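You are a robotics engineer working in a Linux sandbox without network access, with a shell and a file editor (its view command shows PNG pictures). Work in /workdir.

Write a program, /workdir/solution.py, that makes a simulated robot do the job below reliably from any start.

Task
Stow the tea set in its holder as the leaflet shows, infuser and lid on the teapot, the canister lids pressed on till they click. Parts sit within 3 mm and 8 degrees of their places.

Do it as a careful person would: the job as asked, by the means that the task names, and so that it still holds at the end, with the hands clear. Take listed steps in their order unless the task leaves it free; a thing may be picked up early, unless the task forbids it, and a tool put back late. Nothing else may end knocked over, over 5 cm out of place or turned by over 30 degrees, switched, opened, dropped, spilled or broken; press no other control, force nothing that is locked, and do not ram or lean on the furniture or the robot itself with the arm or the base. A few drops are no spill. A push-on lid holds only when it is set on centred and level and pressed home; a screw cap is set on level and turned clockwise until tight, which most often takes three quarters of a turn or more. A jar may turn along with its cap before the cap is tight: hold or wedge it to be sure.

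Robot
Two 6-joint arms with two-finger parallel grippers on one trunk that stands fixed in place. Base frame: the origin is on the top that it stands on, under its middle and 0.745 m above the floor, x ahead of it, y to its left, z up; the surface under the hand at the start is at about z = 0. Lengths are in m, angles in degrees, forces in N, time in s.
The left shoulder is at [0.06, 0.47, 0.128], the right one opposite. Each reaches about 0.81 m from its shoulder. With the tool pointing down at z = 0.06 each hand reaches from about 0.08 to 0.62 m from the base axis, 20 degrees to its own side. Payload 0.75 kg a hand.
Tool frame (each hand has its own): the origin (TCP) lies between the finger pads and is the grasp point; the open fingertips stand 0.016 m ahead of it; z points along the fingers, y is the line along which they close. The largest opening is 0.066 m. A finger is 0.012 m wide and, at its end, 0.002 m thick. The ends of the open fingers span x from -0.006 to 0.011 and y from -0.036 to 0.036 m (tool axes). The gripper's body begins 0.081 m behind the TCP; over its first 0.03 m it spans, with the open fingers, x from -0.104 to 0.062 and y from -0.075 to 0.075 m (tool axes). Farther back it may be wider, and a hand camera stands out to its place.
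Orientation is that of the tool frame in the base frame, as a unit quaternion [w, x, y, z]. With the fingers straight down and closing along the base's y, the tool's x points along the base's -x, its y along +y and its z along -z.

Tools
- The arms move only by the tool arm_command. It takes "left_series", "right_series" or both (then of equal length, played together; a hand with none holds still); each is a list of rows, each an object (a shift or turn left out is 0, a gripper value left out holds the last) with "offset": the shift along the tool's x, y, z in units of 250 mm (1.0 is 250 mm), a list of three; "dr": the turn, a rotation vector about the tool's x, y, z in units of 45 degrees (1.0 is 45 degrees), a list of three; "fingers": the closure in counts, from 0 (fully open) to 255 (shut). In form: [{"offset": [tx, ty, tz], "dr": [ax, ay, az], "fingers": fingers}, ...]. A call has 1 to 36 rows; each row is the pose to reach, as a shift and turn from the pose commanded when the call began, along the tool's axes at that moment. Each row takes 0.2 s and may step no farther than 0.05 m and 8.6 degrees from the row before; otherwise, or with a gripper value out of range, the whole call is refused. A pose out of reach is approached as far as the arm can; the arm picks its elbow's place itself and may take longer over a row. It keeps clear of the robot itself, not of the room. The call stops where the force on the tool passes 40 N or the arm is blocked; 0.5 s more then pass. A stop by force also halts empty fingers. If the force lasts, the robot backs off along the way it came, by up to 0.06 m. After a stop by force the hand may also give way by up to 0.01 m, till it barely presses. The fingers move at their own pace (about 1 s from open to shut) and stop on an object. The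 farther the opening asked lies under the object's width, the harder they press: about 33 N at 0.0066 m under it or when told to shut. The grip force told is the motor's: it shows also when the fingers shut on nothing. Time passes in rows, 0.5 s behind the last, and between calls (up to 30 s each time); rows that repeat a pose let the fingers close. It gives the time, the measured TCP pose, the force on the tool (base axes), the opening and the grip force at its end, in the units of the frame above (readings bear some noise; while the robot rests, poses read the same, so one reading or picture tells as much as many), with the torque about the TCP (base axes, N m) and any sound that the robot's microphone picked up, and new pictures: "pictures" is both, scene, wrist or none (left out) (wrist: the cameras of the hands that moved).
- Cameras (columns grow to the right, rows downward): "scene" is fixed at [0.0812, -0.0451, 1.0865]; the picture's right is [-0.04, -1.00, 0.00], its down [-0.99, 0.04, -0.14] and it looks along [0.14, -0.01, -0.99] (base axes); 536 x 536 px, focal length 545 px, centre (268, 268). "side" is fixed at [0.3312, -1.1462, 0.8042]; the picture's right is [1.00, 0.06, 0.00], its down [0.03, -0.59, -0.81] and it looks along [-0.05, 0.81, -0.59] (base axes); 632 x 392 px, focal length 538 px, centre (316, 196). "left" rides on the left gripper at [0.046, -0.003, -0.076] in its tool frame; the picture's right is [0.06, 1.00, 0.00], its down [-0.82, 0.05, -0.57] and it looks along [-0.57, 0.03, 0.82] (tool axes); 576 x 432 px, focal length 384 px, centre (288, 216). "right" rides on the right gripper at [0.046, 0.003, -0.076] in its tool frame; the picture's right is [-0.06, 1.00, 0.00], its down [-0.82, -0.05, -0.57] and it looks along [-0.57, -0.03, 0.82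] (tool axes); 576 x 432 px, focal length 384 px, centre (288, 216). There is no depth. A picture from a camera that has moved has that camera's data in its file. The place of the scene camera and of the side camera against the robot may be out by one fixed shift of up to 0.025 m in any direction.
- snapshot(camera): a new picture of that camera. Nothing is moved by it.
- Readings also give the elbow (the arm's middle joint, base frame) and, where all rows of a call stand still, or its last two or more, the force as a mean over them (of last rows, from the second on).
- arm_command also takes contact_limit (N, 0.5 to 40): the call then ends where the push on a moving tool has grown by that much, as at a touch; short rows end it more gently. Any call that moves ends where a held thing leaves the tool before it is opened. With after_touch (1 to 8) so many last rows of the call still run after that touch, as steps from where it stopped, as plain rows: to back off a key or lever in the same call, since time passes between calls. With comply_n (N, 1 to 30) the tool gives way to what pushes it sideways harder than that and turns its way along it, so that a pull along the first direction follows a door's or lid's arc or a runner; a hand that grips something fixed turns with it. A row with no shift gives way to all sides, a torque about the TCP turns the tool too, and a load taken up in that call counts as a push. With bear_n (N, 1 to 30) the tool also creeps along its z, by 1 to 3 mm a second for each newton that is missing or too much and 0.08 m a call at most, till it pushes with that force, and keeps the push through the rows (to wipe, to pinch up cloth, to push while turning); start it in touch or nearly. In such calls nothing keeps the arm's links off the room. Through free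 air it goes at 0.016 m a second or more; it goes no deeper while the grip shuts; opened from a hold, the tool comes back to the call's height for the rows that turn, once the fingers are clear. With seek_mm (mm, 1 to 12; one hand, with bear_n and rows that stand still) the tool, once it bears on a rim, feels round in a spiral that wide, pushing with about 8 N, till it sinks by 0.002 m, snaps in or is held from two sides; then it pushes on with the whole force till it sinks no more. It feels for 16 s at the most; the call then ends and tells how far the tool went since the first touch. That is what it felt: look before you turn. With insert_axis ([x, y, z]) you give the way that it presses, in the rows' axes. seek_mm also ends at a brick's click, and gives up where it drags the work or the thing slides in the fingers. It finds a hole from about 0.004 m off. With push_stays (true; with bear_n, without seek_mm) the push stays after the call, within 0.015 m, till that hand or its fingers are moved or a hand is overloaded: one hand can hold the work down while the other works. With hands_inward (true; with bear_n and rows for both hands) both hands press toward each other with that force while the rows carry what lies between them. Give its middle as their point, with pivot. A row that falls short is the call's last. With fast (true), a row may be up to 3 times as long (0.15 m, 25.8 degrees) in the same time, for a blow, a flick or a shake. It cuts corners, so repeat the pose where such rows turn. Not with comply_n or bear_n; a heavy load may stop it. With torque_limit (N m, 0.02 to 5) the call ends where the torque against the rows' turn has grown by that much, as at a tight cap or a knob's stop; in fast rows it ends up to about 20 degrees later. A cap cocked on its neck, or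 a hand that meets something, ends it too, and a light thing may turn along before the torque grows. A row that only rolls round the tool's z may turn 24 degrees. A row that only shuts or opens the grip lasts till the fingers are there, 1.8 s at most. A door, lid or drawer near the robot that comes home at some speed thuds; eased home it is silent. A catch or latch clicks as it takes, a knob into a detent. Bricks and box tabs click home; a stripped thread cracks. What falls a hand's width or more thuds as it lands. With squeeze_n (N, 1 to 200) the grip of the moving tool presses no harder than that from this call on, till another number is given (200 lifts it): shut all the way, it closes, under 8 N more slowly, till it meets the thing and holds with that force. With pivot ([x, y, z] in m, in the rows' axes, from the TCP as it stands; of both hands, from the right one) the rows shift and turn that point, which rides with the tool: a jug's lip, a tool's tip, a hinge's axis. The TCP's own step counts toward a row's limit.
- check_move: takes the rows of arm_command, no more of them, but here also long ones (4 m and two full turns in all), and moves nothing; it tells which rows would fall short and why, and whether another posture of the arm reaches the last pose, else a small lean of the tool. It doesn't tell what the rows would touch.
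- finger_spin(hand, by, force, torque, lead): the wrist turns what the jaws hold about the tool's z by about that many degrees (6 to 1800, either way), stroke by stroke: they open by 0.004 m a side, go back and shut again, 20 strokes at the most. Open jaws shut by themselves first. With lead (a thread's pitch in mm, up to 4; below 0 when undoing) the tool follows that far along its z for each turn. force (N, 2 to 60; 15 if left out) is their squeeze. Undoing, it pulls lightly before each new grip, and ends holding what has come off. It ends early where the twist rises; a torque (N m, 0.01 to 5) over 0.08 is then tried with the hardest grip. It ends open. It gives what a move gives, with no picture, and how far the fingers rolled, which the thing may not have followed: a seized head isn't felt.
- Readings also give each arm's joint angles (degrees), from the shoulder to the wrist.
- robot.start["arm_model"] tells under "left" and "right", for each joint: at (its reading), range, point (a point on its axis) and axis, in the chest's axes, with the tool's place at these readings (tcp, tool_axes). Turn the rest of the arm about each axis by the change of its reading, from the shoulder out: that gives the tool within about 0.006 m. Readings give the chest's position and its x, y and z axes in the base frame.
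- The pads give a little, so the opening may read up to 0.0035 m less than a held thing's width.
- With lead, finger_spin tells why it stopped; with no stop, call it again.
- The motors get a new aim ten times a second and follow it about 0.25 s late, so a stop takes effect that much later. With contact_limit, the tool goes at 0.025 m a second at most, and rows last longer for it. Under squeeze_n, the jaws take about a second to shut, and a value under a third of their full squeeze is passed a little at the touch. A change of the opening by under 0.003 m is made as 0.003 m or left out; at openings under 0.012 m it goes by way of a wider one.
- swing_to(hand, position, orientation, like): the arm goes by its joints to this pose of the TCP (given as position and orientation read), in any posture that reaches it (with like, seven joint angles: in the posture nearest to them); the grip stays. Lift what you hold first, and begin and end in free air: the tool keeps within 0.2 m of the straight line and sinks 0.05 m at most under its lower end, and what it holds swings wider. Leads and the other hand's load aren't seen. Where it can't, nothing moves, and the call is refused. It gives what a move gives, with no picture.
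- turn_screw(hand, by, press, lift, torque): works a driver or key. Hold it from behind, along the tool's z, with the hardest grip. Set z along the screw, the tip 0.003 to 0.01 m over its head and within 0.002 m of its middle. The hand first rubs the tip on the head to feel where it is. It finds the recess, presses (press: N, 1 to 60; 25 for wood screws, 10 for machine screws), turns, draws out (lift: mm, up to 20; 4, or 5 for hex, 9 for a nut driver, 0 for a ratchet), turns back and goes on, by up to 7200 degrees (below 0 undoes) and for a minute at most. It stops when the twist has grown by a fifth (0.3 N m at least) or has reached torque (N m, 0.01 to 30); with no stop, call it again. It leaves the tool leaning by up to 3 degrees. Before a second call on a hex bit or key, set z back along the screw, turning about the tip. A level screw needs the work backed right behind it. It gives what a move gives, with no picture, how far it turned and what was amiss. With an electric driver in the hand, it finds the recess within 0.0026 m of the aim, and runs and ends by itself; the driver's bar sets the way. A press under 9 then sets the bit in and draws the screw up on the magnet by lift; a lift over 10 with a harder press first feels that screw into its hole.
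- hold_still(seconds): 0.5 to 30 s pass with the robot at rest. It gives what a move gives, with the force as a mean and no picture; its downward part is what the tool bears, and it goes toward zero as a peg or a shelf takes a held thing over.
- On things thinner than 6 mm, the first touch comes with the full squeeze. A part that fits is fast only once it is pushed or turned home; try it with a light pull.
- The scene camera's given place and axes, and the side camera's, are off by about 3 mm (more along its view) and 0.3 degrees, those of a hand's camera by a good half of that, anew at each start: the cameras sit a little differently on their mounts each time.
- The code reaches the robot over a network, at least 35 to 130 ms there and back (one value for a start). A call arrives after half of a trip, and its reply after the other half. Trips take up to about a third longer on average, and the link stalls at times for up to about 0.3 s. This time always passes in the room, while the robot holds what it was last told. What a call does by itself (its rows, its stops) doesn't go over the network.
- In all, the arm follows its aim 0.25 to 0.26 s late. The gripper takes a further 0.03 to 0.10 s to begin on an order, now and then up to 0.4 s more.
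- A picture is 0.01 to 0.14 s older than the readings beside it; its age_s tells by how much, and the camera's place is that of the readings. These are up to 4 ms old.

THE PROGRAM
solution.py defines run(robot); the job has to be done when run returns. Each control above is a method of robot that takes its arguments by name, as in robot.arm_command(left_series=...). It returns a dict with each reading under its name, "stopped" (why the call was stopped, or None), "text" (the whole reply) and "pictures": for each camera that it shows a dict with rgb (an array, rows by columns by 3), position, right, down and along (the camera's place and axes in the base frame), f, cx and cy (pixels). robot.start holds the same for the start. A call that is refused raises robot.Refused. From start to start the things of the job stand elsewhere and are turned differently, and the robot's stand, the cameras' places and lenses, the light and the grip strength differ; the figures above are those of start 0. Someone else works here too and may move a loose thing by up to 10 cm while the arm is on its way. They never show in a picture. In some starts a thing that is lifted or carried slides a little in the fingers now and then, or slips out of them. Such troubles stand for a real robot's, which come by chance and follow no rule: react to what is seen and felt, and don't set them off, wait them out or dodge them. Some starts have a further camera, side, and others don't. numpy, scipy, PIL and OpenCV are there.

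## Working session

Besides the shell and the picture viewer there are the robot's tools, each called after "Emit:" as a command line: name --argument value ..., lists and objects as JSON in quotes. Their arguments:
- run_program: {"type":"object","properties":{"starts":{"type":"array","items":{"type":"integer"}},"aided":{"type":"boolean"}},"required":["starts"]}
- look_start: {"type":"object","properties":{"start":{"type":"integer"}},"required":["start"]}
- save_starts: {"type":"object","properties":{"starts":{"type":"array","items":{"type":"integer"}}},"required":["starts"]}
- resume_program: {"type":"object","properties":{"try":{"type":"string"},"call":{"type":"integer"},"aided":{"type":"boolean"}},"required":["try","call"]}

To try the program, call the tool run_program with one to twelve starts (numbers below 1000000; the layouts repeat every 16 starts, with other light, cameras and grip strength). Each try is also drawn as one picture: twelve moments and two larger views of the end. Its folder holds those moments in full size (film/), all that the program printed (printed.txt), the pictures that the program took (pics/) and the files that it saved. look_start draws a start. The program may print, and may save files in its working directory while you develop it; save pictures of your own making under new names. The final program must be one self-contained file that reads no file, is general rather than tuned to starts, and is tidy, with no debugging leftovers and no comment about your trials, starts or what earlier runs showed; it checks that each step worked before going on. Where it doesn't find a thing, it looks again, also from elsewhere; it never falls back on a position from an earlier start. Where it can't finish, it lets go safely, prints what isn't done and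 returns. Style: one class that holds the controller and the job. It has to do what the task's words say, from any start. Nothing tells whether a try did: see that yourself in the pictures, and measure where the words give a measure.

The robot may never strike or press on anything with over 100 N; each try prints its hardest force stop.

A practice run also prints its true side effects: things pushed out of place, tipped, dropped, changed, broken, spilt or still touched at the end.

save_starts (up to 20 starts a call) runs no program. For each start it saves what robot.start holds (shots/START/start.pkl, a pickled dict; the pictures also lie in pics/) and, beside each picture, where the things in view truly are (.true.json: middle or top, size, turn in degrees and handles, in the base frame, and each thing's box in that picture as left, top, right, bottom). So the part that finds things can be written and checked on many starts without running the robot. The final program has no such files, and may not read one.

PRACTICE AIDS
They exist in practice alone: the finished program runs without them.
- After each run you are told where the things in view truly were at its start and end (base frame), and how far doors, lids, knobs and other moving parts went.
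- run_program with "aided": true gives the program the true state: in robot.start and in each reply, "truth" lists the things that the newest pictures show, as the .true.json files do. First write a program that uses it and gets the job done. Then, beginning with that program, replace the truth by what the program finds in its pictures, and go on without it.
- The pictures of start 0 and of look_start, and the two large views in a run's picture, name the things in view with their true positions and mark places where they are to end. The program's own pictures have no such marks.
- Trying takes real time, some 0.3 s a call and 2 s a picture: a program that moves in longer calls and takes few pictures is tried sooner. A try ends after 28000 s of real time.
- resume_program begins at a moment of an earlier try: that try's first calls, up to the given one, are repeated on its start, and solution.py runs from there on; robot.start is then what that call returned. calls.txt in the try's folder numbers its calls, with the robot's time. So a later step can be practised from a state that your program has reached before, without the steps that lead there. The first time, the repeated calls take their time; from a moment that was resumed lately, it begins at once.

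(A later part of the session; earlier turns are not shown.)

```bash
cd /workdir; cat src/c_edges.py src/d_kinds.py src/e_room.py
```

```text
# ------------------------------------------------------------------------------- edge matching

def camera_pose(picture):
    u, _, v = np.linalg.svd(np.array([picture["right"], picture["down"], picture["along"]], float).T)
    return frame(picture["position"], u @ v)


def make_view(picture, pose):
    """A picture made ready for matching, taken from `pose`."""
    rgb = cv2.GaussianBlur(picture["rgb"].astype(np.float32), (0, 0), 0.7)
    return Record(rgb=rgb, pose=pose, f=picture["f"], centre=np.array([picture["cx"], picture["cy"]], float),
                  hidden=np.zeros(rgb.shape[:2], np.uint8), strength=None)


def project(view, points):
    local = (np.asarray(points) - view.pose[:3, 3]) @ view.pose[:3, :3]
    return view.centre + view.f * local[..., :2] / np.maximum(local[..., 2:], 0.005)


def on_level(view, pixels, height):
    """Where the rays through the pixels meet a level plane."""
    flat = (np.asarray(pixels, float) - view.centre) / view.f
    rays = np.concatenate([flat, np.ones(flat.shape[:-1] + (1,))], -1) @ view.pose[:3, :3].T
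    return view.pose[:3, 3] + rays * (height - view.pose[2, 3]) / np.minimum(rays[..., 2:], -1e-3)


def sample(image, pixels):
    """Bilinear samples of an image at a two-dimensional array of pixels."""
    return cv2.remap(image, (pixels - 0.5).astype(np.float32), None, cv2.INTER_LINEAR,
                     borderMode=cv2.BORDER_REPLICATE)


def in_sight(view, pixels, border=3):
    rows, columns = view.hidden.shape
    u, v = pixels[..., 0], pixels[..., 1]
    inside = (u > border) & (u < columns - border) & (v > border) & (v < rows - border)
    return inside & (view.hidden[np.clip(v, 0, rows - 1).astype(int), np.clip(u, 0, columns - 1).astype(int)] == 0)


def hide(view, points, margin):
    """Marks what lies behind the convex hull of the points as not to be seen."""
    points = points[(points - view.pose[:3, 3]) @ view.pose[:3, 2] > 0.005]
    if len(points):
        hull = cv2.convexHull(np.clip(project(view, points), -20000, 20000).astype(np.int32))
        cv2.fillConvexPoly(view.hidden, hull, 1)
        cv2.polylines(view.hidden, [hull], True, 1, max(2 * margin, 1))


def edge_strength(view):
    """How clearly an edge runs across each of eight directions, 0 to 1, for every pixel."""
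    if view.strength is None:
        dx, dy = (cv2.Sobel(np.log(view.rgb + 20), cv2.CV_32F, *order) * 0.375 for order in ((1, 0), (0, 1)))
        xx, xy, yy = ((a * b).sum(2) for a, b in ((dx, dx), (dx, dy), (dy, dy)))
        maps = []
        for angle in np.arange(8) * np.pi / 8:
            c, s = np.cos(angle), np.sin(angle)
            across, along = c * c * xx + 2 * c * s * xy + s * s * yy, s * s * xx - 2 * c * s * xy + c * c * yy
            maps.append(cv2.GaussianBlur(np.maximum(across - along, 0) / (xx + yy + 0.04), (0, 0), 0.8))
        view.strength = np.array(maps)
    return view.strength


def outline_in(view, shape, pose, pivot):
    """The shape's edge points as pixels, with their normals and their change for a small twist."""
    points, tangents = shape.outline(carried(inv(pose), view.pose[:3, 3]))
    world = carried(pose, points)
    pixels = project(view, world)
    along = unit(project(view, world + 1e-4 * tangents @ pose[:3, :3].T) - pixels)
    motions = [np.broadcast_to(axis, world.shape) for axis in np.eye(3)]
    motions += [np.cross(axis, world - pivot) for axis in np.eye(3)]
    change = np.stack([(project(view, world + 1e-5 * motion) - pixels) / 1e-5 for motion in motions], -1)
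    ahead = (world - view.pose[:3, 3]) @ view.pose[:3, 2] > 0.02
    return pixels[ahead], np.c_[-along[:, 1], along[:, 0]][ahead], change[ahead]


def search_edges(view, shape, spread, pivot):
    """Coarse search within twice the spread for the twist that matches the edges best."""
    pixels, normals, change = outline_in(view, shape, np.eye(4), pivot)
    rows, columns = view.hidden.shape
    near = np.flatnonzero(np.all(abs(pixels - view.centre) < view.centre + 30, 1))
    if len(near) < 12:
        return np.zeros(6)
    near = near[np.linspace(0, len(near) - 1, min(len(near), 110)).astype(int)]
    pixels, normals, change = pixels[near], normals[near], change[near] * spread
    _, sizes, ways = np.linalg.svd(np.einsum("nk,nkj->nj", normals, change), full_matrices=False)
    counts = np.clip(np.round(2 * sizes[:3] / np.sqrt(len(near)) / 1.2), 0, 40).astype(int)
    while np.prod(2 * counts + 1) > 20000:
        counts = counts * 7 // 8
    steps = np.stack(np.meshgrid(*[np.arange(-n, n + 1) * 2 / max(n, 1) for n in counts]), -1).reshape(-1, 3)
    moved = (steps @ (change @ ways[:3].T).reshape(-1, 3).T).astype(np.float32).reshape(len(steps), -1, 2) + pixels
    u, v = np.clip(moved[..., 0], 0, columns - 1).astype(int), np.clip(moved[..., 1], 0, rows - 1).astype(int)
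    direction = np.round(np.arctan2(normals[:, 1], normals[:, 0]) * 8 / np.pi).astype(int) % 8
    score = np.where(in_sight(view, moved), edge_strength(view)[direction, v, u], 0.15).mean(1)
    return steps[np.argmax(score - 0.004 * (steps ** 2).sum(1))] @ ways[:3] * spread


def nearest_edges(view, pixels, normals, reach, rising):
    """Offset and clearness of the edge near each pixel; with `rising`, only where red rises."""
    offsets = np.arange(-reach - 2, reach + 2.01, 0.5)
    profile = sample(view.rgb, pixels[:, None] + offsets[:, None] * normals[:, None])
    step = profile[:, 4:] - profile[:, :-4]
    step = np.maximum(1.7 * step[..., 0], 0) if rising else norm(step, axis=2)
    left, middle, right = step[:, :-2], step[:, 1:-1], step[:, 2:]
    offsets = offsets[3:-3]
    contrast = (middle >= left) * (middle > right) * middle / (profile[:, 3:-3].mean(2) + 20)
    merit = contrast / (contrast + 0.3) * np.exp(-0.5 * (offsets / reach) ** 2)
    best = np.arange(len(pixels)), merit.argmax(1)
    bend = np.minimum(left[best] - 2 * middle[best] + right[best], -1e-6)
    found = offsets[best[1]] + np.clip(0.25 * (left[best] - right[best]) / bend, -0.5, 0.5)
    return found, contrast[best] ** 2 / (contrast[best] ** 2 + 0.1 ** 2)


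def fit_edges(view, shape, guess, spread, pivot=None, search=True, reach=4, restarts=0):
    """Fits the shape's pose to the picture's edges, held to the guess by the spread.

    The spread is a shift (mm) and a turn (degrees) about the pivot, in the shape's own axes. Gives the
    pose, the share of the visible outline that lies on edges and the number of visible points.
    Restarts free a fit that has caught on a neighbouring edge.
    """
    def settle(twist, reach):
        for reach in [r for r in (20, 16, 12, 9, 7, 5, 4, 3, 3, 2, 2) if r <= reach]:
            pixels, normals, change = outline_in(view, shape, twisted(np.eye(4), twist, pivot), pivot + twist[:3])
            seen = in_sight(view, pixels)
            if seen.sum() < 12:
                return Record(pose=guess, support=0.0, merit=-1.0, seen=0)
            slope = np.einsum("nk,nkj->nj", normals[seen], change[seen])
            offsets, clear = nearest_edges(view, pixels[seen], normals[seen], reach, shape.rising)
            step = np.zeros(6)
            for scale in (0.6, 0.4, 0.3):
                weight = 0.5 * clear / (1 + ((offsets - slope @ step) / (scale * reach)) ** 2) ** 2
                step = np.linalg.solve((slope.T * weight) @ slope + np.diag(spread ** -2),
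                                       (slope.T * weight) @ offsets - twist / spread ** 2)
            twist = twist + step
        support = np.mean(clear / (1 + (abs(offsets - slope @ step) / 1.1) ** 4))
        return Record(pose=guess @ twisted(np.eye(4), twist, pivot), support=support, seen=int(seen.sum()),
                      merit=support - 0.006 * np.sum((twist / spread) ** 2), twist=twist, slope=slope * spread)

    spread = np.maximum(np.r_[MM * np.array(spread[:3]), DEG * np.array(spread[3:])], 1e-7)
    pivot = np.zeros(3) if pivot is None else carried(inv(guess), pivot)
    if search:
        edge_strength(view)
    view = Record(**{**vars(view), "pose": inv(guess) @ view.pose})
    best = settle(search_edges(view, shape, spread, pivot) if search else np.zeros(6), reach)
    for number, kick in enumerate(np.random.default_rng(0).normal(size=(restarts * bool(best.seen), 6))):
        scatter = np.linalg.cholesky(inv(best.slope.T @ best.slope / (8 * best.seen) + np.eye(6)))
        fit = settle(best.twist + spread * (scatter @ kick), 4) if number else settle(np.zeros(6), reach)
        best = max(best, fit, key=lambda fit: fit.merit)
    return best


# --------------------------------------------------------------------------------- the tea set

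def tongs_shape():
    """Two tapering slats on edge that meet at -x. Their short ends count as much as a good part of their length."""
    def edge(line, side, height):
        return line_edges(MM * np.array([(x, side * y, height) for x, y in line]), MM * (0.5 if line in ends else 4))

    outer, inner = [(-70, 3.65), (70, 10.85)], [(-42, 0.5), (70, 8.55)]
    ends = [(-70, 0), (-70, 3.3)], [(70, 8.7), (70, 10.7)]
    tops = [edge(line, side, 16) for line in (outer, inner, *ends) for side in (1, -1)]

    def outline(eye):
        return joined(tops + [edge(outer, side, 0) for side in (1, -1) if side * eye[1] > 0.02]
                      + [edge(end, side, 0) for end in ends for side in (1, -1) if eye[0] / MM / end[0][0] > 1.15])

    body = MM * np.array([(x, side * y, z) for x, y in np.linspace(*outer, 15) for side in (1, -1) for z in (0, 16)])
    return Record(outline=outline, rising=False, body=body, hull=body, radius=0.006, height=0.016, ring=None)


def kind(shape, colour, tip, width, turns=None, posts=(), aft=0):
    """How a kind of part looks and is gripped (mm and degrees).

    `tip` is the height of the fingertips and `width` the opening in a grip. A part that is not round has
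    `turns`, the headings from which it may be gripped, and `posts`: x, radius and top of what juts out.
    A long one is gripped `aft` of its middle, so that the camera looks down on its near end.
    """
    return Record(shape=shape, colour=colour, tip=tip * MM, width=width * MM, turns=turns, aft=aft * MM,
                  posts=MM * np.array(posts, float).reshape(-1, 3))


TEAPOT = turned_shape([(20, 0), (27.8, 7.9), (29.7, 20.6), (27.7, 34.6), (20, 45)], [(17.76, 45.3)],
                      tubes=[[(28, 33.9, 3.1), (46.6, 39, 3.1), (52.3, 26.5, 3.1), (43.1, 13.2, 3.1), (28, 10.7, 3.1)],
                             [(-28, 26, 5.7), (-39.1, 30.6, 4.9), (-47.3, 43.5, 3.4)]])
INFUSER = turned_shape([(14, 0), (15.8, 3.5), (15.8, 27.8), (20.35, 27.81), (20.35, 38)],
                       [(14.6, 38), (20.35, 38), (13.35, 36.8)])
TEAPOT_LID = turned_shape([(10.6, 0), (12.2, 1.5), (12.2, 7), (20.65, 7.01), (20.65, 7.3), (5.1, 14.5), (6.55, 16.4),
                           (6.55, 24.2), (4, 26)], [(20.65, 7.3)])
PITCHER = turned_shape([(18, 0), (24.5, 7), (24.7, 26), (21.6, 47.9), (23.35, 60)], [(23.35, 60)],
                       lip=((0, 2, 6, 14, 25, 40), (5.6, 5.4, 4.3, 2.2, 0.6, 0)))
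CANISTER = turned_shape([(20.1, 0), (21.4, 1.2), (21.4, 50), (18.4, 50.01), (18.4, 60)], [(17.85, 60), (21.4, 50)])
CANISTER_LID = turned_shape([(22.5, 0), (22.5, 15.3), (21.7, 16.3)], [(21.7, 16.3), (22.5, 0)])
AROMA_CUP = turned_shape([(12.8, 0), (15.5, 5), (16.1, 30), (16.45, 50)], [(13.35, 50), (16.45, 50)])
TASTING_CUP = turned_shape([(16, 0), (22.4, 7.7), (23.7, 22), (24.35, 36)], [(24.35, 36), (21.3, 36)])
# Red and blue against green, in logarithms and relative to the table. White, steel and black are plain.
TINTS = {"plain": (0.12, -0.08), "green": (-0.05, -0.2), "blue": (-0.12, 0.2), "clay": (0.42, -0.18), "gold": (0.26, -0.55)}
KINDS = {
    "teapot": kind(TEAPOT, "clay", 19, 59.5, turns=(0, 15, -15, 30, -30, 180, 165, -165, 150, -150),
                   posts=[(43, 12, 42), (-41, 11, 46)]),
    "infuser": kind(INFUSER, "plain", 30.5, 40.5),
    "teapot lid": kind(TEAPOT_LID, "clay", 15, 13),
    "pitcher": kind(PITCHER, "blue", 23, 49, turns=(0, 15, -15, 30, -30, 45, -45, 180, 165, -165, 150, -150, 135, -135)),
    "black canister": kind(CANISTER, "plain", 32, 42.5),
    "gold canister": kind(CANISTER, "gold", 32, 42.5),
    "black lid": kind(CANISTER_LID, "plain", 3.5, 45),
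    "gold lid": kind(CANISTER_LID, "gold", 3.5, 45),
    "aroma cup": kind(AROMA_CUP, "plain", 32, 32),
    "tasting cup": kind(TASTING_CUP, "green", 21, 48),
    "tongs": kind(tongs_shape(), "clay", 8, 14.5, turns=(0, 180), aft=45,
                  posts=[(x, 9 + x / 18, 16) for x in range(-63, 64, 14)]),
}


def place(kind, depth, pocket=None, yaw=0, on=None, height=None):
    """A place in a pocket of the holder or `on` another part; the part sinks in by `depth` (mm)."""
    x, y = POCKETS[pocket][:2] if pocket in POCKETS else pocket or (0, 0)
    return Record(kind=kind, depth=depth * MM, on=on,
                  pose=standing(x, y, HOLDER_TOP - depth * MM if on is None else height * MM, yaw * DEG))


# In the leaflet's order.
PLACES = {
    "teapot": place("teapot", 18, "teapot", yaw=-90),
    "infuser": place("infuser", 28, on="teapot", height=17),
    "teapot lid": place("teapot lid", 7, on="infuser", height=31),
    "pitcher": place("pitcher", 18, "pitcher", yaw=-90),
    **{name: place(name, 18, name) for name in ("black canister", "gold canister")},
    **{f"{colour} lid": place(f"{colour} lid", 10, on=f"{colour} canister", height=50) for colour in ("black", "gold")},
    **{f"aroma cup {n}": place("aroma cup", 18, f"aroma cup {n}") for n in range(4)},
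    **{f"tasting cup {n}": place("tasting cup", 14, f"tasting cup {n}") for n in range(4)},
    "tongs": place("tongs", 6, (-0.096, 0), yaw=-90),
}


# ------------------------------------------------------------------------------------ the room

BACK_WALL, NEAREST_LEFT_WALL, WALL_BEYOND_THINGS = 0.685, 0.58, 0.135
PAD, FINGERTIP = np.array([0.003, 0, 0.010]), np.array([0.003, 0, 0.016])
FULL_OPENING = 0.066
FINGER_EDGES = np.vstack([np.linspace(tip, root, 9) for tip, root in (
    ((8.3, 0, 16), (16, 7, -60)), ((-1.6, 0, 16), (-29, 8, -60)),
    ((8.3, 3.4, 16), (23, 35, -60)), ((-1.6, 3.4, 16), (-29, 30, -60)))] + [[(26, 42, -46), (26, 20, -46), (-15, 42, -46)]])
GRIPPER_BODY = MM * np.array(
    [(x, y, z) for z in (-81, -111) for x in (-40, -13, 13, 40) for y in range(-75, 76, 25)]
    + [(x, y, z) for z in (-81, -111) for x in (-104, -82, -60, 65) for y in (-28, 0, 28)]
    + [(64, y, -64) for y in (-22, 0, 22)]
    + [(45 * x, 45 * y, z) for z in (-150, -200) for x, y in ((1, 0), (-1, 0), (0, 1), (0, -1))], float)
# Posts are upright cylinders: x, y, radius, top. These are the camera mast and the feet of the arms.
ROBOT_POSTS = np.array([(0, 0, 0.058, 0.085), (-0.005, 0, 0.04, 0.9)] + [
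    (x, y, radius, top) for y in (0.47, -0.47)
    for x, radius, top in ((0.06, 0.112, 0.015), (0.06, 0.078, 0.11), (0.06, 0.066, 0.18), (-0.08, 0.075, 0.085))])


def posts_of(thing):
    kind, pose = KINDS[thing.kind], thing.pose
    radius, height = kind.shape.radius, kind.shape.height
    if tilt_of(pose) < 15 * DEG:
        posts = np.vstack([(0, radius, height), kind.posts])
        tops = carried(pose, posts[:, :1] * (1, 0, 0) + posts[:, 2:] * UP)
        return np.c_[tops[:, :2], posts[:, 1], tops[:, 2]]
    points = carried(pose, kind.shape.hull)
    return np.c_[points[:, :2], np.full(len(points), 4 * MM), np.full(len(points), points[:, 2].max())]


def clearance(room, points):
    """Each point's distance from the holder, the leaflet, the posts and the walls."""
    def outside(*gaps):
        gaps = np.array(gaps)
        return np.where(gaps.max(0) > 0, norm(np.maximum(gaps, 0), axis=0), gaps.max(0))

    posts = outside(norm(points[:, None, :2] - room.posts[:, :2], axis=2) - room.posts[:, 2], points[:, 2:] - room.posts[:, 3])
    x, y, z = carried(inv(room.leaflet), points).T
    leaflet = outside(z * np.sin(LEAFLET_LEAN) - x * np.cos(LEAFLET_LEAN), abs(y) - room.leaflet_half, z - 0.285) - 8 * MM
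    x, y, z = carried(inv(room.holder), points).T
    holder = outside(abs(x) - HOLDER_HALF[0], abs(y) - HOLDER_HALF[1], z - HOLDER_TOP)
    return np.min([posts.min(1), leaflet, holder, BACK_WALL - points[:, 0], room.left_wall - points[:, 1]], 0)


def hand_clearance(room, hand, pose, joints, opening, load=None):
    """The least room left round the arm, its gripper and the points of a load (in tool axes).

    The fingertips may come close to the table and to the holder's top.
    """
    fingers = carried(pose, np.vstack(on_fingers(FINGER_EDGES, opening)))
    body = carried(pose, GRIPPER_BODY)
    upper_arm = about_z(joints[0]) @ about_y(joints[1] + ELBOW_BEND)[:, 2]
    elbow = SHOULDER[hand] + UPPER_ARM * upper_arm
    forearm = np.linspace(elbow, pose[:3, 3] - HAND_LENGTH * pose[:3, 2], 5)
    along = np.clip((body - SHOULDER[hand]) @ upper_arm, 0, UPPER_ARM)
    over_holder = np.all(abs(carried(inv(room.holder), fingers)[:, :2]) < HOLDER_HALF, 1)
    floor = HOLDER_TOP * over_holder
    above = fingers[:, 2] - floor
    fingers[:, 2] += over_holder * np.clip(0.015 - above, 0, 0.015) * (above > -MM)
    gaps = [clearance(room, np.vstack([fingers, body])).min(), above.min() + 0.012, body[:, 2].min() - 0.005,
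            clearance(room, forearm).min() - 0.04, room.left_wall - elbow[1] - 0.065,
            norm(body - SHOULDER[hand] - np.outer(along, upper_arm), axis=1).min() - 0.04]
    if load is not None:
        load = carried(pose, load)
        gaps += [clearance(room, load).min(), load[:, 2].min()]
    return min(gaps)


LEANS = (0, 10, -10, 18, -18, 25, -25, 32, -32)
STEEP_LEANS = (40, -40, 48, -48, 56, -56)
HOVER = 0.018


def grip_on(kind, turn, lean):
    """The tool's pose in the thing's axes."""
    rotation = pointing_down(turn, lean)
    pad = about_z(turn) @ (-kind.aft, 0, kind.tip + 0.006 * np.cos(lean) + 0.005 * abs(np.sin(lean)))
    return frame(pad - rotation @ PAD, rotation)


def backed_off(kind, grip, gap):
    """The grip drawn back along the fingers till their tips are so far clear of the thing."""
    near = kind.shape.body[abs(kind.shape.body[:, 0] - carried(grip, PAD)[0]) < 0.035]
    return grip @ frame((0, 0, carried(inv(grip), near)[:, 2].min() - FINGERTIP[2] - gap))


def look_at(kind, grip):
    """The pose behind a grip from which the camera has the whole thing in view."""
    length = np.ptp(kind.shape.hull[:, 0]) - kind.aft
    return backed_off(kind, grip, 0.026 + 0.4 * length) @ frame((max(0.4 * length - 0.015 - kind.aft / 4, 0), 0, 0))


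def wide(kind):
    return min(kind.width + 0.016, FULL_OPENING)


def loose(kind):
    return min(kind.width + 0.009, FULL_OPENING)
```

```bash
cd /workdir; cat src/f_finding.py
```

```text
# ------------------------------------------------------------------------------------- finding

def top_view(view, height, corner, size, step):
    """The picture laid out on a level plane: the points, their colours, and which of them are in sight."""
    x, y = np.meshgrid(corner[0] + step * np.arange(size[0]), corner[1] + step * np.arange(size[1]), indexing="ij")
    points = np.stack([x, y, np.full(x.shape, height)], -1)
    pixels = project(view, points)
    return points, sample(view.rgb, pixels), in_sight(view, pixels)


def find_holder(view, filled=()):
    """The holder as the scene camera sees it, or None: a wooden board with the pockets' outlines."""
    step = 4 * MM
    points, colours, seen = top_view(view, HOLDER_TOP, (0, -0.5), (175, 250), step)
    warmth = np.log((colours[..., 0] + 5) / (colours[..., 2] + 5)) * seen
    wood = np.clip((warmth - 0.25) / 0.25, 0, 1).astype(np.float32)
    offsets = step * np.stack(np.meshgrid(*[np.arange(-56, 57)] * 2, indexing="ij"), -1)
    guesses = []
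    for yaw in DEG * np.arange(-45, 46, 5):
        beyond = np.max(abs(offsets @ about_z(yaw)[:2, :2]) - HOLDER_HALF, -1)
        match = cv2.filter2D(wood, -1, np.float32((beyond < 0) * 2 - (beyond < 0.02)), borderType=cv2.BORDER_CONSTANT)
        guesses.append((match.max(), yaw, points.reshape(-1, 3)[match.argmax()]))
    fits = [fit_edges(view, holder_shape(filled), standing(x, y, 0, yaw), (8, 8, 15, 0.1, 0.1, 3), reach=4, restarts=3)
            for _, yaw, (x, y, _) in sorted(guesses, key=lambda guess: -guess[0])[:3]]
    best = max(fits, key=lambda fit: fit.support)
    return best.pose if best.support > 0.45 else None


def find_leaflet(view, holder):
    """The foot of the leaflet, which leans behind the holder, or None."""
    shape = flat_shape(np.vstack([LEAFLET_CORNERS, LEAFLET_CORNERS[:1]]) / MM, spacing=8, rising=True)
    fits = [fit_edges(view, shape, standing(x, holder[1, 3] + y, holder[2, 3]), (10, 12, 2, 0.1, 1, 1.5), reach=4)
            for x in (0.51, 0.54) for y in np.linspace(-0.1, 0.1, 9)]
    best = max(fits, key=lambda fit: fit.support)
    return best.pose if best.support > 0.7 else None


def in_full_view(view, spots):
    """Whether a thing that stands on each spot would show whole, near and from well above."""
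    round_about = np.vstack([ring_edges(0.03, height, 6)[0] for height in (0, 0.05)])
    rays = view.pose[:3, 3] - spots
    return (in_sight(view, project(view, spots[:, None] + round_about)).all(1)
            & (norm(rays, axis=1) < 0.48) & (unit(rays)[:, 2] > 0.65))


def masked(view):
    """A copy of the view in which more may be hidden."""
    edge_strength(view)
    return Record(**{**vars(view), "hidden": view.hidden.copy()})


def pixels_within(view, points):
    """Marks the pixels in sight within the convex hull of the points."""
    marked = Record(**{**vars(view), "hidden": np.zeros_like(view.hidden)})
    hide(marked, points, 0)
    return marked.hidden > view.hidden


def table_colour(view):
    """The colour of the table in this picture, taken from the bluer half of what is in sight of it."""
    _, colours, seen = top_view(view, 0, (-0.05, -0.6), (140, 240), 5 * MM)
    colours = colours[seen] if seen.sum() > 20 else view.rgb[::8, ::8].reshape(-1, 3)
    blueness = (colours[:, 2] + 6) / (colours[:, 0] + 6)
    return np.median(colours[blueness >= np.median(blueness)], 0)


def tint_of(colours, table):
    """Red and blue against green, in logarithms and relative to the table."""
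    logs = np.log((colours + 4) / (table + 4))
    return logs[..., [0, 2]] - logs[..., 1:2]


def colour_at(view, kind, pose, table):
    """The name of the colour that shows where a part of this kind would be.

    A canister's tea does not count, and its shoulder counts as much as its side, which mirrors the table.
    """
    inside = pixels_within(view, carried(pose, kind.shape.body))
    patches = [view.rgb[inside]]
    if kind.shape is CANISTER:
        shoulder = carried(pose, ring_edges(0.0199, 0.05, 60)[0])
        pixels = project(view, shoulder[np.argsort(norm(shoulder - view.pose[:3, 3], axis=1))[:26]])
        patches = [view.rgb[inside & ~pixels_within(view, carried(pose, ring_edges(0.019, CANISTER.height, 16)[0]))],
                   sample(view.rgb, pixels[None])[0][in_sight(view, pixels)]]
    tint = np.mean([tint_of(patch.mean(0), table) for patch in patches if len(patch)] or [np.zeros(2)], 0)
    return min(TINTS, key=lambda name: norm(tint - TINTS[name]))


def is_gold(view, kind, pose):
    return colour_at(view, kind, pose, table_colour(view)) in ("gold", "clay")


def upright_guesses(view, table):
    """Where parts may stand on the table, by the rings of their tops; the tongs as a long brown streak."""
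    level, eye = 0.02, view.pose[2, 3]
    middle = on_level(view, view.centre * (1, 0.7), level)[:2]
    points, colours, seen = top_view(view, level, middle - 0.28, (560, 560), MM)
    dx, dy = (cv2.Sobel(np.log(colours + 20), cv2.CV_32F, *order) * 0.375 for order in ((0, 1), (1, 0)))
    xx, xy, yy = ((a * b).sum(2) for a, b in ((dx, dx), (dx, dy), (dy, dy)))
    fields = [field * seen / (xx + yy + 0.02) for field in (xx - yy, 2 * xy)]
    x, y = np.meshgrid(*[np.arange(-45, 46)] * 2, indexing="ij")
    for name, kind in KINDS.items():
        if kind.shape.ring is not None:
            radius, height = kind.shape.ring
            ring = np.exp(-0.5 * ((np.hypot(x, y) - radius / MM * (eye - level) / (eye - height)) / 0.9) ** 2)
            match = sum(cv2.filter2D(field, -1, np.float32(ring / ring.sum() * wave(2 * np.arctan2(y, x))),
                                     borderType=cv2.BORDER_CONSTANT) for field, wave in zip(fields, (np.cos, np.sin)))
            peaks = points[(match == cv2.dilate(match, np.ones((15, 15)))) & (match > 0.36)]
            yield from ((name, standing(*spot[:2])) for spot in on_level(view, project(view, peaks), height))
    brown = cv2.morphologyEx(np.uint8(seen & (tint_of(colours, table)[..., 0] > 0.27)), cv2.MORPH_CLOSE, np.ones((5, 5)))
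    for contour in cv2.findContours(brown, cv2.RETR_EXTERNAL, cv2.CHAIN_APPROX_SIMPLE)[0]:
        (column, row), (width, length), angle = cv2.minAreaRect(contour)
        if 115 < max(width, length) < 165 and min(width, length) < 45:
            spot = on_level(view, project(view, points[0, 0] + MM * np.array([row, column, 0])), 0.012)
            yield "tongs", standing(*spot[:2], 0, (90 * (width > length) - angle) * DEG)


def fit_any_turn(view, name, guess, spread):
    """Fits a part whose turn about its upright axis is not known."""
    kind = KINDS[name]
    if not kind.turns:
        return fit_edges(view, kind.shape, guess, (*spread, 0), reach=3, restarts=2)
    fits = [fit_edges(view, kind.shape, guess @ standing(0, 0, 0, turn * DEG), (*spread, 3.5), reach=3)
            for turn in range(0, 360, 180 if name == "tongs" else 10)]
    best = max(fits, key=lambda fit: fit.support)
    return fit_edges(view, kind.shape, best.pose, (1, 1, 0.5, 0.1, 0.1, 6), search=False, reach=3, restarts=4)


def share_in_sight(view, thing):
    return in_sight(view, project(view, carried(thing.pose, KINDS[thing.kind].shape.hull))).mean()


def evidence(fit):
    return fit.seen * (fit.support - 0.25)


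def spot_things(view):
    """The parts that stand on the table; of rival readings of one spot, that with the most edges."""
    table, found = table_colour(view), []
    for name, guess in upright_guesses(view, table):
        if name == "tongs" or colour_at(view, KINDS[name], guess, table) == KINDS[name].colour:
            fit = fit_any_turn(view, name, guess, (6 if name == "tongs" else 2, 2, 1.2, 0.3, 0.3))
            if fit.support > 0.48:
                found.append(Record(kind=name, pose=fit.pose, place=None, evidence=evidence(fit)))
    kept = []
    for thing in sorted(found, key=lambda thing: -thing.evidence):
        tops = [project(view, carried(each.pose, KINDS[each.kind].shape.height * UP)) for each in [thing] + kept]
        if all(norm(tops[0] - top) > 0.025 * view.f / norm(thing.pose[:3, 3] - view.pose[:3, 3]) for top in tops[1:]):
            kept.append(thing)
    return [thing for thing in kept if share_in_sight(view, thing) > 0.85]
```

```bash
cd /workdir; cat src/g_class.py
```

```text
# ------------------------------------------------------------------------------ controller, job

class Setback(Exception):
    """A step did not go as planned; the job looks again and goes on."""


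class NoWay(Setback):
    """A move was not begun, as no clear way was found."""


class Lost(Setback):
    """A thing was not found anywhere."""


class TeaSetStower:
    """Drives the two arms and does the job."""

    def __init__(self, robot):
        self.robot = robot
        self.arms = {hand: Record(hand=hand, side=np.zeros(6), error=np.zeros(len(ERROR_SPREAD)), sights=[], rests=[],
                                  friction=FRICTION, bias=np.zeros(6), offset=np.zeros(6), droop=np.ones(6), in_step=False,
                                  opening=FULL_OPENING, held=None, grip=None, parked=False) for hand in HANDS}
        self.things = []
        self.holder = standing(0.36, 0)
        self.leaflet, self.leaflet_half = standing(0.50, 0), 0.35
        self.left_wall = NEAREST_LEFT_WALL
        self.calibrated = self.clicked = False
        self.last_seen, self.trouble = {}, None
        self.note(robot.start)
        for arm in self.arms.values():
            arm.aim = arm.read
            arm.mount = inv(arm.read) @ camera_pose(robot.start["pictures"][arm.hand])
            self.find_mount(arm, robot.start["pictures"][arm.hand])

    # ---------------------------------------------------------------------------------- moving

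    def note(self, reply):
        for arm in self.arms.values():
            w, x, y, z = reply[f"{arm.hand}_orientation"]
            arm.read = frame(reply[f"{arm.hand}_position"], Rotation.from_quat([x, y, z, w]).as_matrix())
            arm.joints = inverse(arm.hand, arm.read)
            arm.width = reply[f"{arm.hand}_grip_width"]
        self.clicked |= any(sound in str(reply.get("heard")) for sound in ("snap", "click"))

    @staticmethod
    def tool(arm):
        return true_tool(arm.hand, arm.joints, arm.error)

    def get_in_step(self, arm):
        """Makes the commanded pose known again, as it is not at the start or after a stop."""
        x, y, z, w = Rotation.from_matrix(arm.read[:3, :3]).as_quat()
        aim = arm.read
        try:
            reply = self.robot.swing_to(hand=arm.hand, position=aim[:3, 3].tolist(), orientation=[w, x, y, z])
        except self.robot.Refused:
            return
        self.note(reply)
        arm.aim, arm.in_step = (arm.read, False) if reply["stopped"] else (aim, True)

    def play(self, arm, aims, opening=None, **options):
        """Commands the poses one after the other, in as many rows and calls as that takes."""
        poses = [arm.aim]
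        for aim in aims:
            last = poses[-1]
            count = int(max(norm(aim[:3, 3] - last[:3, 3]) / 0.049, norm(vector_of(last[:3, :3].T @ aim[:3, :3])) / (8.5 * DEG))) + 1
            poses += [between(last, aim, (n + 1) / count) for n in range(count)]
        fingers = {}
        if opening is not None:
            arm.opening = opening
            fingers = {"fingers": int(np.clip(round(255 * (1 - opening / FULL_OPENING)), 0, 255))}
        for first in range(1, len(poses), 36):
            steps = [inv(arm.aim) @ pose for pose in poses[first:first + 36]]
            rows = [{"offset": (step[:3, 3] / 0.25).tolist(), "dr": (vector_of(step[:3, :3]) / (45 * DEG)).tolist(), **fingers}
                    for step in steps]
            reply = self.robot.arm_command(**{f"{arm.hand}_series": rows}, **options)
            self.note(reply)
            arm.aim = poses[first:first + 36][-1]
            if reply["stopped"] or "out of reach" in reply["text"]:
                arm.aim, arm.in_step = arm.read, False
                raise Setback(f"the {arm.hand} arm was stopped: {reply['stopped'] or 'out of reach'}")
        return reply

    def drive(self, arm, path, afresh=False, opening=None):
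        """Leads the joints along a path. Each aim runs ahead by the joint's friction and makes up for its sag.

        A short move goes on from the present aim, so that a joint that need not move stays as it is.
        """
        def lead(joints):
            return arm.side * arm.friction - arm.droop * sag(arm.hand, joints)

        shown = inverse(arm.hand, arm.aim) - arm.joints - lead(arm.joints)
        arm.offset = -arm.bias if afresh else arm.offset + TRUST * (shown - arm.offset)
        aims, last = [], arm.joints
        for joints in path:
            step = np.where(abs(joints - last) > 0.02 * DEG, joints - last, 0)
            arm.side, last = np.clip(arm.side + BRISKNESS * step / arm.friction, -1, 1), last + step
            aims.append(forward(arm.hand, joints + lead(joints) + arm.offset))
        moved = (abs(path[-1] - arm.joints) > 1.5 * DEG) & (abs(arm.side) == 1)
        arm.parked = False
        self.play(arm, aims + aims[-1:], opening)
        if afresh and arm.in_step and not arm.held:
            self.learn_friction(arm, moved)

    @staticmethod
    def learn_friction(arm, moved):
        """Fits each joint's friction, sag and bias to where it has come to rest so far."""
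        arm.rests.append(np.c_[arm.joints - inverse(arm.hand, arm.aim), -arm.side * FRICTION, sag(arm.hand, arm.joints),
                               np.full(6, 0.1 * DEG)] * moved[:, None] / (0.15 * DEG))
        usual, weight = np.array([1, 1, 0]), np.diag([1 / 0.3 ** 2, 1 / 0.3 ** 2, 1])
        friction, arm.droop, bias = np.transpose([
            np.linalg.solve(rest[:, 1:].T @ rest[:, 1:] + weight, rest[:, 1:].T @ rest[:, 0] + weight @ usual)
            for rest in np.swapaxes(arm.rests, 0, 1)])
        arm.friction, arm.bias = friction * FRICTION, bias * 0.1 * DEG

    def glide(self, arm, *poses, stride=0.02, opening=None):
        """A short move in straight lines."""
        ways = [straight(a, b, stride) for a, b in zip((self.tool(arm),) + poses, poses)]
        path = [true_joints(arm.hand, pose, arm.error) for way in ways for pose in way]
        if not in_range(path, JOINT_SLACK):
            raise Setback(f"the {arm.hand} arm cannot reach that far")
        self.drive(arm, path, opening=opening)

    def set_fingers(self, arm, opening):
        return self.play(arm, [arm.aim], opening)

    def room(self, *without):
        without += tuple(arm.held for arm in self.arms.values())
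        posts = [posts_of(thing) for thing in self.things if thing not in without]
        return Record(posts=np.vstack([ROBOT_POSTS] + posts), holder=self.holder, leaflet=self.leaflet,
                      leaflet_half=self.leaflet_half, left_wall=self.left_wall)

    def travel(self, arm, goal, opening=None):
        """Takes the hand to a pose in free air by the lowest way that keeps clear of everything."""
        for other in self.arms.values():
            if other is not arm and not other.parked and self.calibrated:
                self.park(other)
        if not arm.in_step:
            self.get_in_step(arm)
        room, start = self.room(), self.tool(arm)
        load = carried(arm.grip, KINDS[arm.held.kind].shape.hull) if arm.held else None
        width = arm.width if opening is None else max(arm.width, opening)

        def room_at(pose):
            joints = true_joints(arm.hand, pose, arm.error)
            return hand_clearance(room, arm.hand, pose, joints, width, load) if in_range(joints, JOINT_SLACK) else -1

        wanted = min(0.014, room_at(start) - MM, room_at(goal) - MM)
        lowest = min(start[2, 3], goal[2, 3])
        best = Record(room=-1)
        for lift, pull in itertools.product((0, 0.02, 0.04, 0.07, 0.1, 0.14, 0.19), (0, 0.05, -0.05, 0.11, None)):
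            up, over = (raised(pose, max(lowest + lift - pose[2, 3], 0)) for pose in (start, goal))
            across = by_joints(arm.hand, up, over) if pull is None else swing(arm.hand, up, over, pull)
            poses = straight(start, up) * int(up[2, 3] > start[2, 3]) + across + straight(over, goal) * int(over[2, 3] > goal[2, 3])
            least = np.inf
            for pose, previous in zip(poses, [start] + poses):
                for probe in (between(previous, pose, 0.5), pose):
                    spare = min(0.014 - wanted, 0.3 * min(apart(probe, start), apart(probe, goal)))
                    least = min(least, room_at(probe) - spare)
                if least <= best.room:
                    break
            if least > best.room:
                best = Record(room=least, poses=poses)
            if least >= wanted:
                break
        if best.room < max(min(wanted, 0) - 0.006, -0.03):
            raise NoWay(f"the {arm.hand} arm finds no clear way")
        self.drive(arm, [true_joints(arm.hand, pose, arm.error) for pose in best.poses], afresh=True, opening=opening)

    def park(self, arm):
        inward = -np.sign(SHOULDER[arm.hand][1]) * 6 * DEG
        arm.parked = True
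        try:
            self.travel(arm, frame(SHOULDER[arm.hand] + about_z(inward) @ (0.33, 0, 0.16), pointing_down(inward)))
        except Setback:
            arm.parked = False
            raise
        arm.parked = True

    # ---------------------------------------------------------------------------------- looking

    def look(self, arm):
        return self.view_of(arm, self.robot.snapshot(camera=arm.hand)["pictures"][arm.hand], self.tool(arm), arm.width)

    @staticmethod
    def view_of(arm, picture, tool, opening):
        """A picture of the hand's camera, with the fingers masked."""
        view = make_view(picture, tool @ arm.mount @ frame(rotation=rotation_of(arm.error[18:])))
        view.tool = tool
        for part in (FINGER_BLADE, FINGER_BASE):
            for points in on_fingers(part, opening):
                hide(view, carried(tool, points), 4)
        return view

    @staticmethod
    def hide_things(view, things):
        for thing in things:
            hide(view, carried(thing.pose, KINDS[thing.kind].shape.hull), 5)

    def hide_room(self, view):
        """Hides the leaflet with its pictures of the parts, and the robot's mast and feet."""
        across = np.linspace(LEAFLET_CORNERS[:2], LEAFLET_CORNERS[:1:-1], 15)
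        hide(view, carried(self.leaflet, np.linspace(across[:, 0], across[:, 1], 15).reshape(-1, 3)), 4)
        for x, y, radius, top in ROBOT_POSTS:
            hide(view, np.vstack([ring_edges(radius - 0.008, z, 12, (x, y))[0] for z in np.linspace(0, min(top, 0.2), 5)]), 0)

    def see_holder(self, view, spread, reach=5):
        """The holder as it appears from here, or None. The things' own outlines are left out."""
        view = masked(view)
        self.hide_things(view, self.things)
        filled = [thing.place for thing in self.things if thing.place]
        fit = fit_edges(view, holder_shape(filled), self.holder, spread, view.tool[:3, 3], reach=reach)
        return fit if fit.support > 0.6 and fit.seen >= 20 else None

    def find_mount(self, arm, picture):
        """Places the camera against the fingers that it sees."""
        view = make_view(picture, arm.mount)
        fit = fit_edges(view, fingers_shape(arm.width), np.eye(4), (3, 3, 3, 0.2, 0.2, 0.2), arm.mount[:3, 3], reach=5)
        if fit.support > 0.6:
            arm.mount = inv(fit.pose) @ arm.mount
        return fit.support > 0.6

    def calibrate(self, arm):
        """Looks at the holder from several sides and fits the arm's errors to what it sees."""
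        def misfit(error):
            rows = [error / ERROR_SPREAD]
            for joints, camera in arm.sights:
                tool, seen = true_tool(arm.hand, joints, error), camera @ inv(arm.mount @ frame(rotation=rotation_of(error[18:])))
                rows += [(tool - seen)[:3, 3] / (0.6 * MM), vector_of(tool[:3, :3] @ seen[:3, :3].T) / (0.12 * DEG)]
            return np.concatenate(rows)

        side = np.sign(SHOULDER[arm.hand][1])
        stands = [(-0.05, 0.07, 0.19, 0, 5), (-0.03, 0.03, 0.15, 45, 15), (-0.06, 0.08, 0.15, -50, -8), (0, -0.02, 0.15, 0, 25),
                  (0.02, 0.09, 0.16, 25, -12), (-0.05, 0.02, 0.14, -35, 18), (-0.04, 0.09, 0.17, 70, 0), (0, 0.05, 0.2, -15, 10),
                  (-0.02, 0.1, 0.22, 0, 0), (-0.07, 0.05, 0.2, 20, 10)]
        for x, y, z, turn, lean in stands:
            target = carried(self.holder, (x, side * y, HOLDER_TOP))
            heading = np.arctan2(*(target - SHOULDER[arm.hand])[1::-1]) + side * turn * DEG
            sight = pointing_down(heading, (lean + 22) * DEG)[:, 2]
            goal = frame(rotation=pointing_down(heading, lean * DEG))
            goal[:3, 3] = target - sight * (z + 0.07 - HOLDER_TOP) / -sight[2] - goal[:3, :3] @ arm.mount[:3, 3]
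            joints = true_joints(arm.hand, goal, arm.error)
            if not in_range(joints) or hand_clearance(self.room(), arm.hand, goal, joints, FULL_OPENING) < 0.012:
                continue
            self.travel(arm, goal)
            view = self.look(arm)
            spread = (17, 17, 6, 3, 3, 3) if not arm.sights else (6, 6, 4, 1.5, 1.5, 1.5)
            fit = self.see_holder(view, spread, reach=20)
            if fit and fit.seen > 110 and fit.support > 0.7:
                arm.sights.append((arm.joints, self.holder @ inv(fit.pose) @ view.pose))
                arm.error = least_squares(misfit, arm.error, x_scale=ERROR_SPREAD).x
            if len(arm.sights) >= 7:
                break
        if len(arm.sights) < 3:
            raise Setback(f"the {arm.hand} hand's camera does not make out the holder")

    def get_bearings(self):
        """Finds the holder and the leaflet from above, then calibrates both arms on the holder."""
        self.withdraw()
        picture = self.robot.snapshot(camera="scene")["pictures"]["scene"]
        view = make_view(picture, camera_pose(picture))
        holder = find_holder(view)
        if holder is None:
            raise Setback("the scene camera does not show the holder")
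        leaflet = find_leaflet(view, holder)
        self.holder = standing(*holder[:2, 3], 0, yaw_of(holder))
        if leaflet is not None:
            self.leaflet, self.leaflet_half = standing(*leaflet[:2, 3], 0, yaw_of(leaflet)), LEAFLET_HALF
        for arm in self.arms.values():
            arm.sights = []
            self.calibrate(arm)
            self.park(arm)
        shift = np.mean([arm.error[12:14] for arm in self.arms.values()], 0)
        for arm in self.arms.values():
            arm.error[12:14] -= shift
        self.holder[:2, 3] -= shift
        self.leaflet[:2, 3] -= shift
        self.calibrated = True

    def lookouts(self, cells, height):
        """The poses at this height that the arms can take with ease, and the cells that show from each."""
        room, found = self.room(), []
        for arm in self.arms.values():
            view = self.view_of(arm, self.robot.start["pictures"][arm.hand], np.eye(4), FULL_OPENING)
            mount = view.pose
            for bearing, reach, turn, lean in itertools.product(
                    DEG * np.arange(-120, 121, 15), (0.15, 0.24, 0.33, 0.42, 0.5), DEG * np.array([0, 60, -60]), (-22, -8)):
                pose = frame(SHOULDER[arm.hand] + about_z(bearing) @ (reach, 0, height - SHOULDER[arm.hand][2]),
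                             pointing_down(bearing + turn, lean * DEG))
                if pose[0, 3] > -0.05 and abs(pose[1, 3]) < 0.6 and self.effort(arm, room, [pose], FULL_OPENING) < 2:
                    view.pose = pose @ mount
                    found.append(Record(arm=arm, pose=pose, shown=in_full_view(view, cells)))
        return found

    def sweep(self, height, focus=None):
        """Gives pictures from above till they cover the table, first round the focus if there is one."""
        cells = np.array([(x, y, 0) for x in np.arange(-0.03, 0.61, 0.02) for y in np.arange(-0.64, 0.65, 0.02)])
        cells = cells[clearance(self.room(*self.things), cells + 0.045 * UP) > 0.01]
        worth = np.ones(len(cells)) if focus is None else np.exp(-norm(cells - focus * (1, 1, 0), axis=1) / 0.06)
        lookouts = self.lookouts(cells, height)

        def gain(lookout):
            arm = lookout.arm
            way = norm(inverse(arm.hand, lookout.pose) - arm.joints)
            return worth[lookout.shown].sum() / (1.5 + way + 2 * arm.parked)

        while lookouts := [lookout for lookout in lookouts if np.count_nonzero(worth[lookout.shown]) > 2]:
            best = max(lookouts, key=gain)
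            lookouts = [lookout for lookout in lookouts if lookout is not best]
            try:
                self.travel(best.arm, best.pose, FULL_OPENING)
            except NoWay:
                continue
            view = self.look(best.arm)
            yield view
            worth[in_full_view(view, cells)] = 0

    def loose_things(self, kind=None):
        return [thing for thing in self.things if not thing.place and kind in (None, thing.kind)]

    def forget(self, thing):
        self.last_seen[thing.kind] = thing.pose[:3, 3]
        self.things.remove(thing)

    def take_stock(self, view):
        """Brings the list of loose things up to date with what the picture shows of the table."""
        view = masked(view)
        self.hide_room(view)
        self.hide_things(view, [thing for thing in self.things if thing.place])
        hide(view, carried(self.holder, HOLDER_CORNERS), 2)
        spotted = [thing for thing in spot_things(view) if clearance(self.room(*self.things), thing.pose[None, :3, 3])[0] > 0]
        for thing in self.loose_things():
            twin = next((new for new in spotted if apart(new.pose, thing.pose) < 0.022), None)
            if twin:
                spotted.remove(twin)
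                if twin.evidence > thing.evidence or twin.kind == thing.kind and apart(twin.pose, thing.pose) > 0.008:
                    thing.kind, thing.pose, thing.evidence = twin.kind, twin.pose, twin.evidence
            elif in_full_view(view, thing.pose[None, :3, 3])[0] and share_in_sight(view, thing) == 1:
                if fit_edges(view, KINDS[thing.kind].shape, thing.pose, (3, 3, 2, 1, 1, 3), restarts=3).support < 0.35:
                    self.forget(thing)
        self.things += spotted
        self.trace("stock", view, spotted)

    def missing(self):
        return Counter(spot.kind for spot in PLACES.values()) - Counter(thing.kind for thing in self.things)

    def surplus(self):
        return Counter(thing.kind for thing in self.things) - Counter(spot.kind for spot in PLACES.values())

    def survey(self):
        for view in self.sweep(0.23):
            self.take_stock(view)
            if not self.missing():
                break
        leftmost = max([thing.pose[1, 3] for thing in self.things], default=0)
        self.left_wall = max(self.left_wall, leftmost + WALL_BEYOND_THINGS)
```

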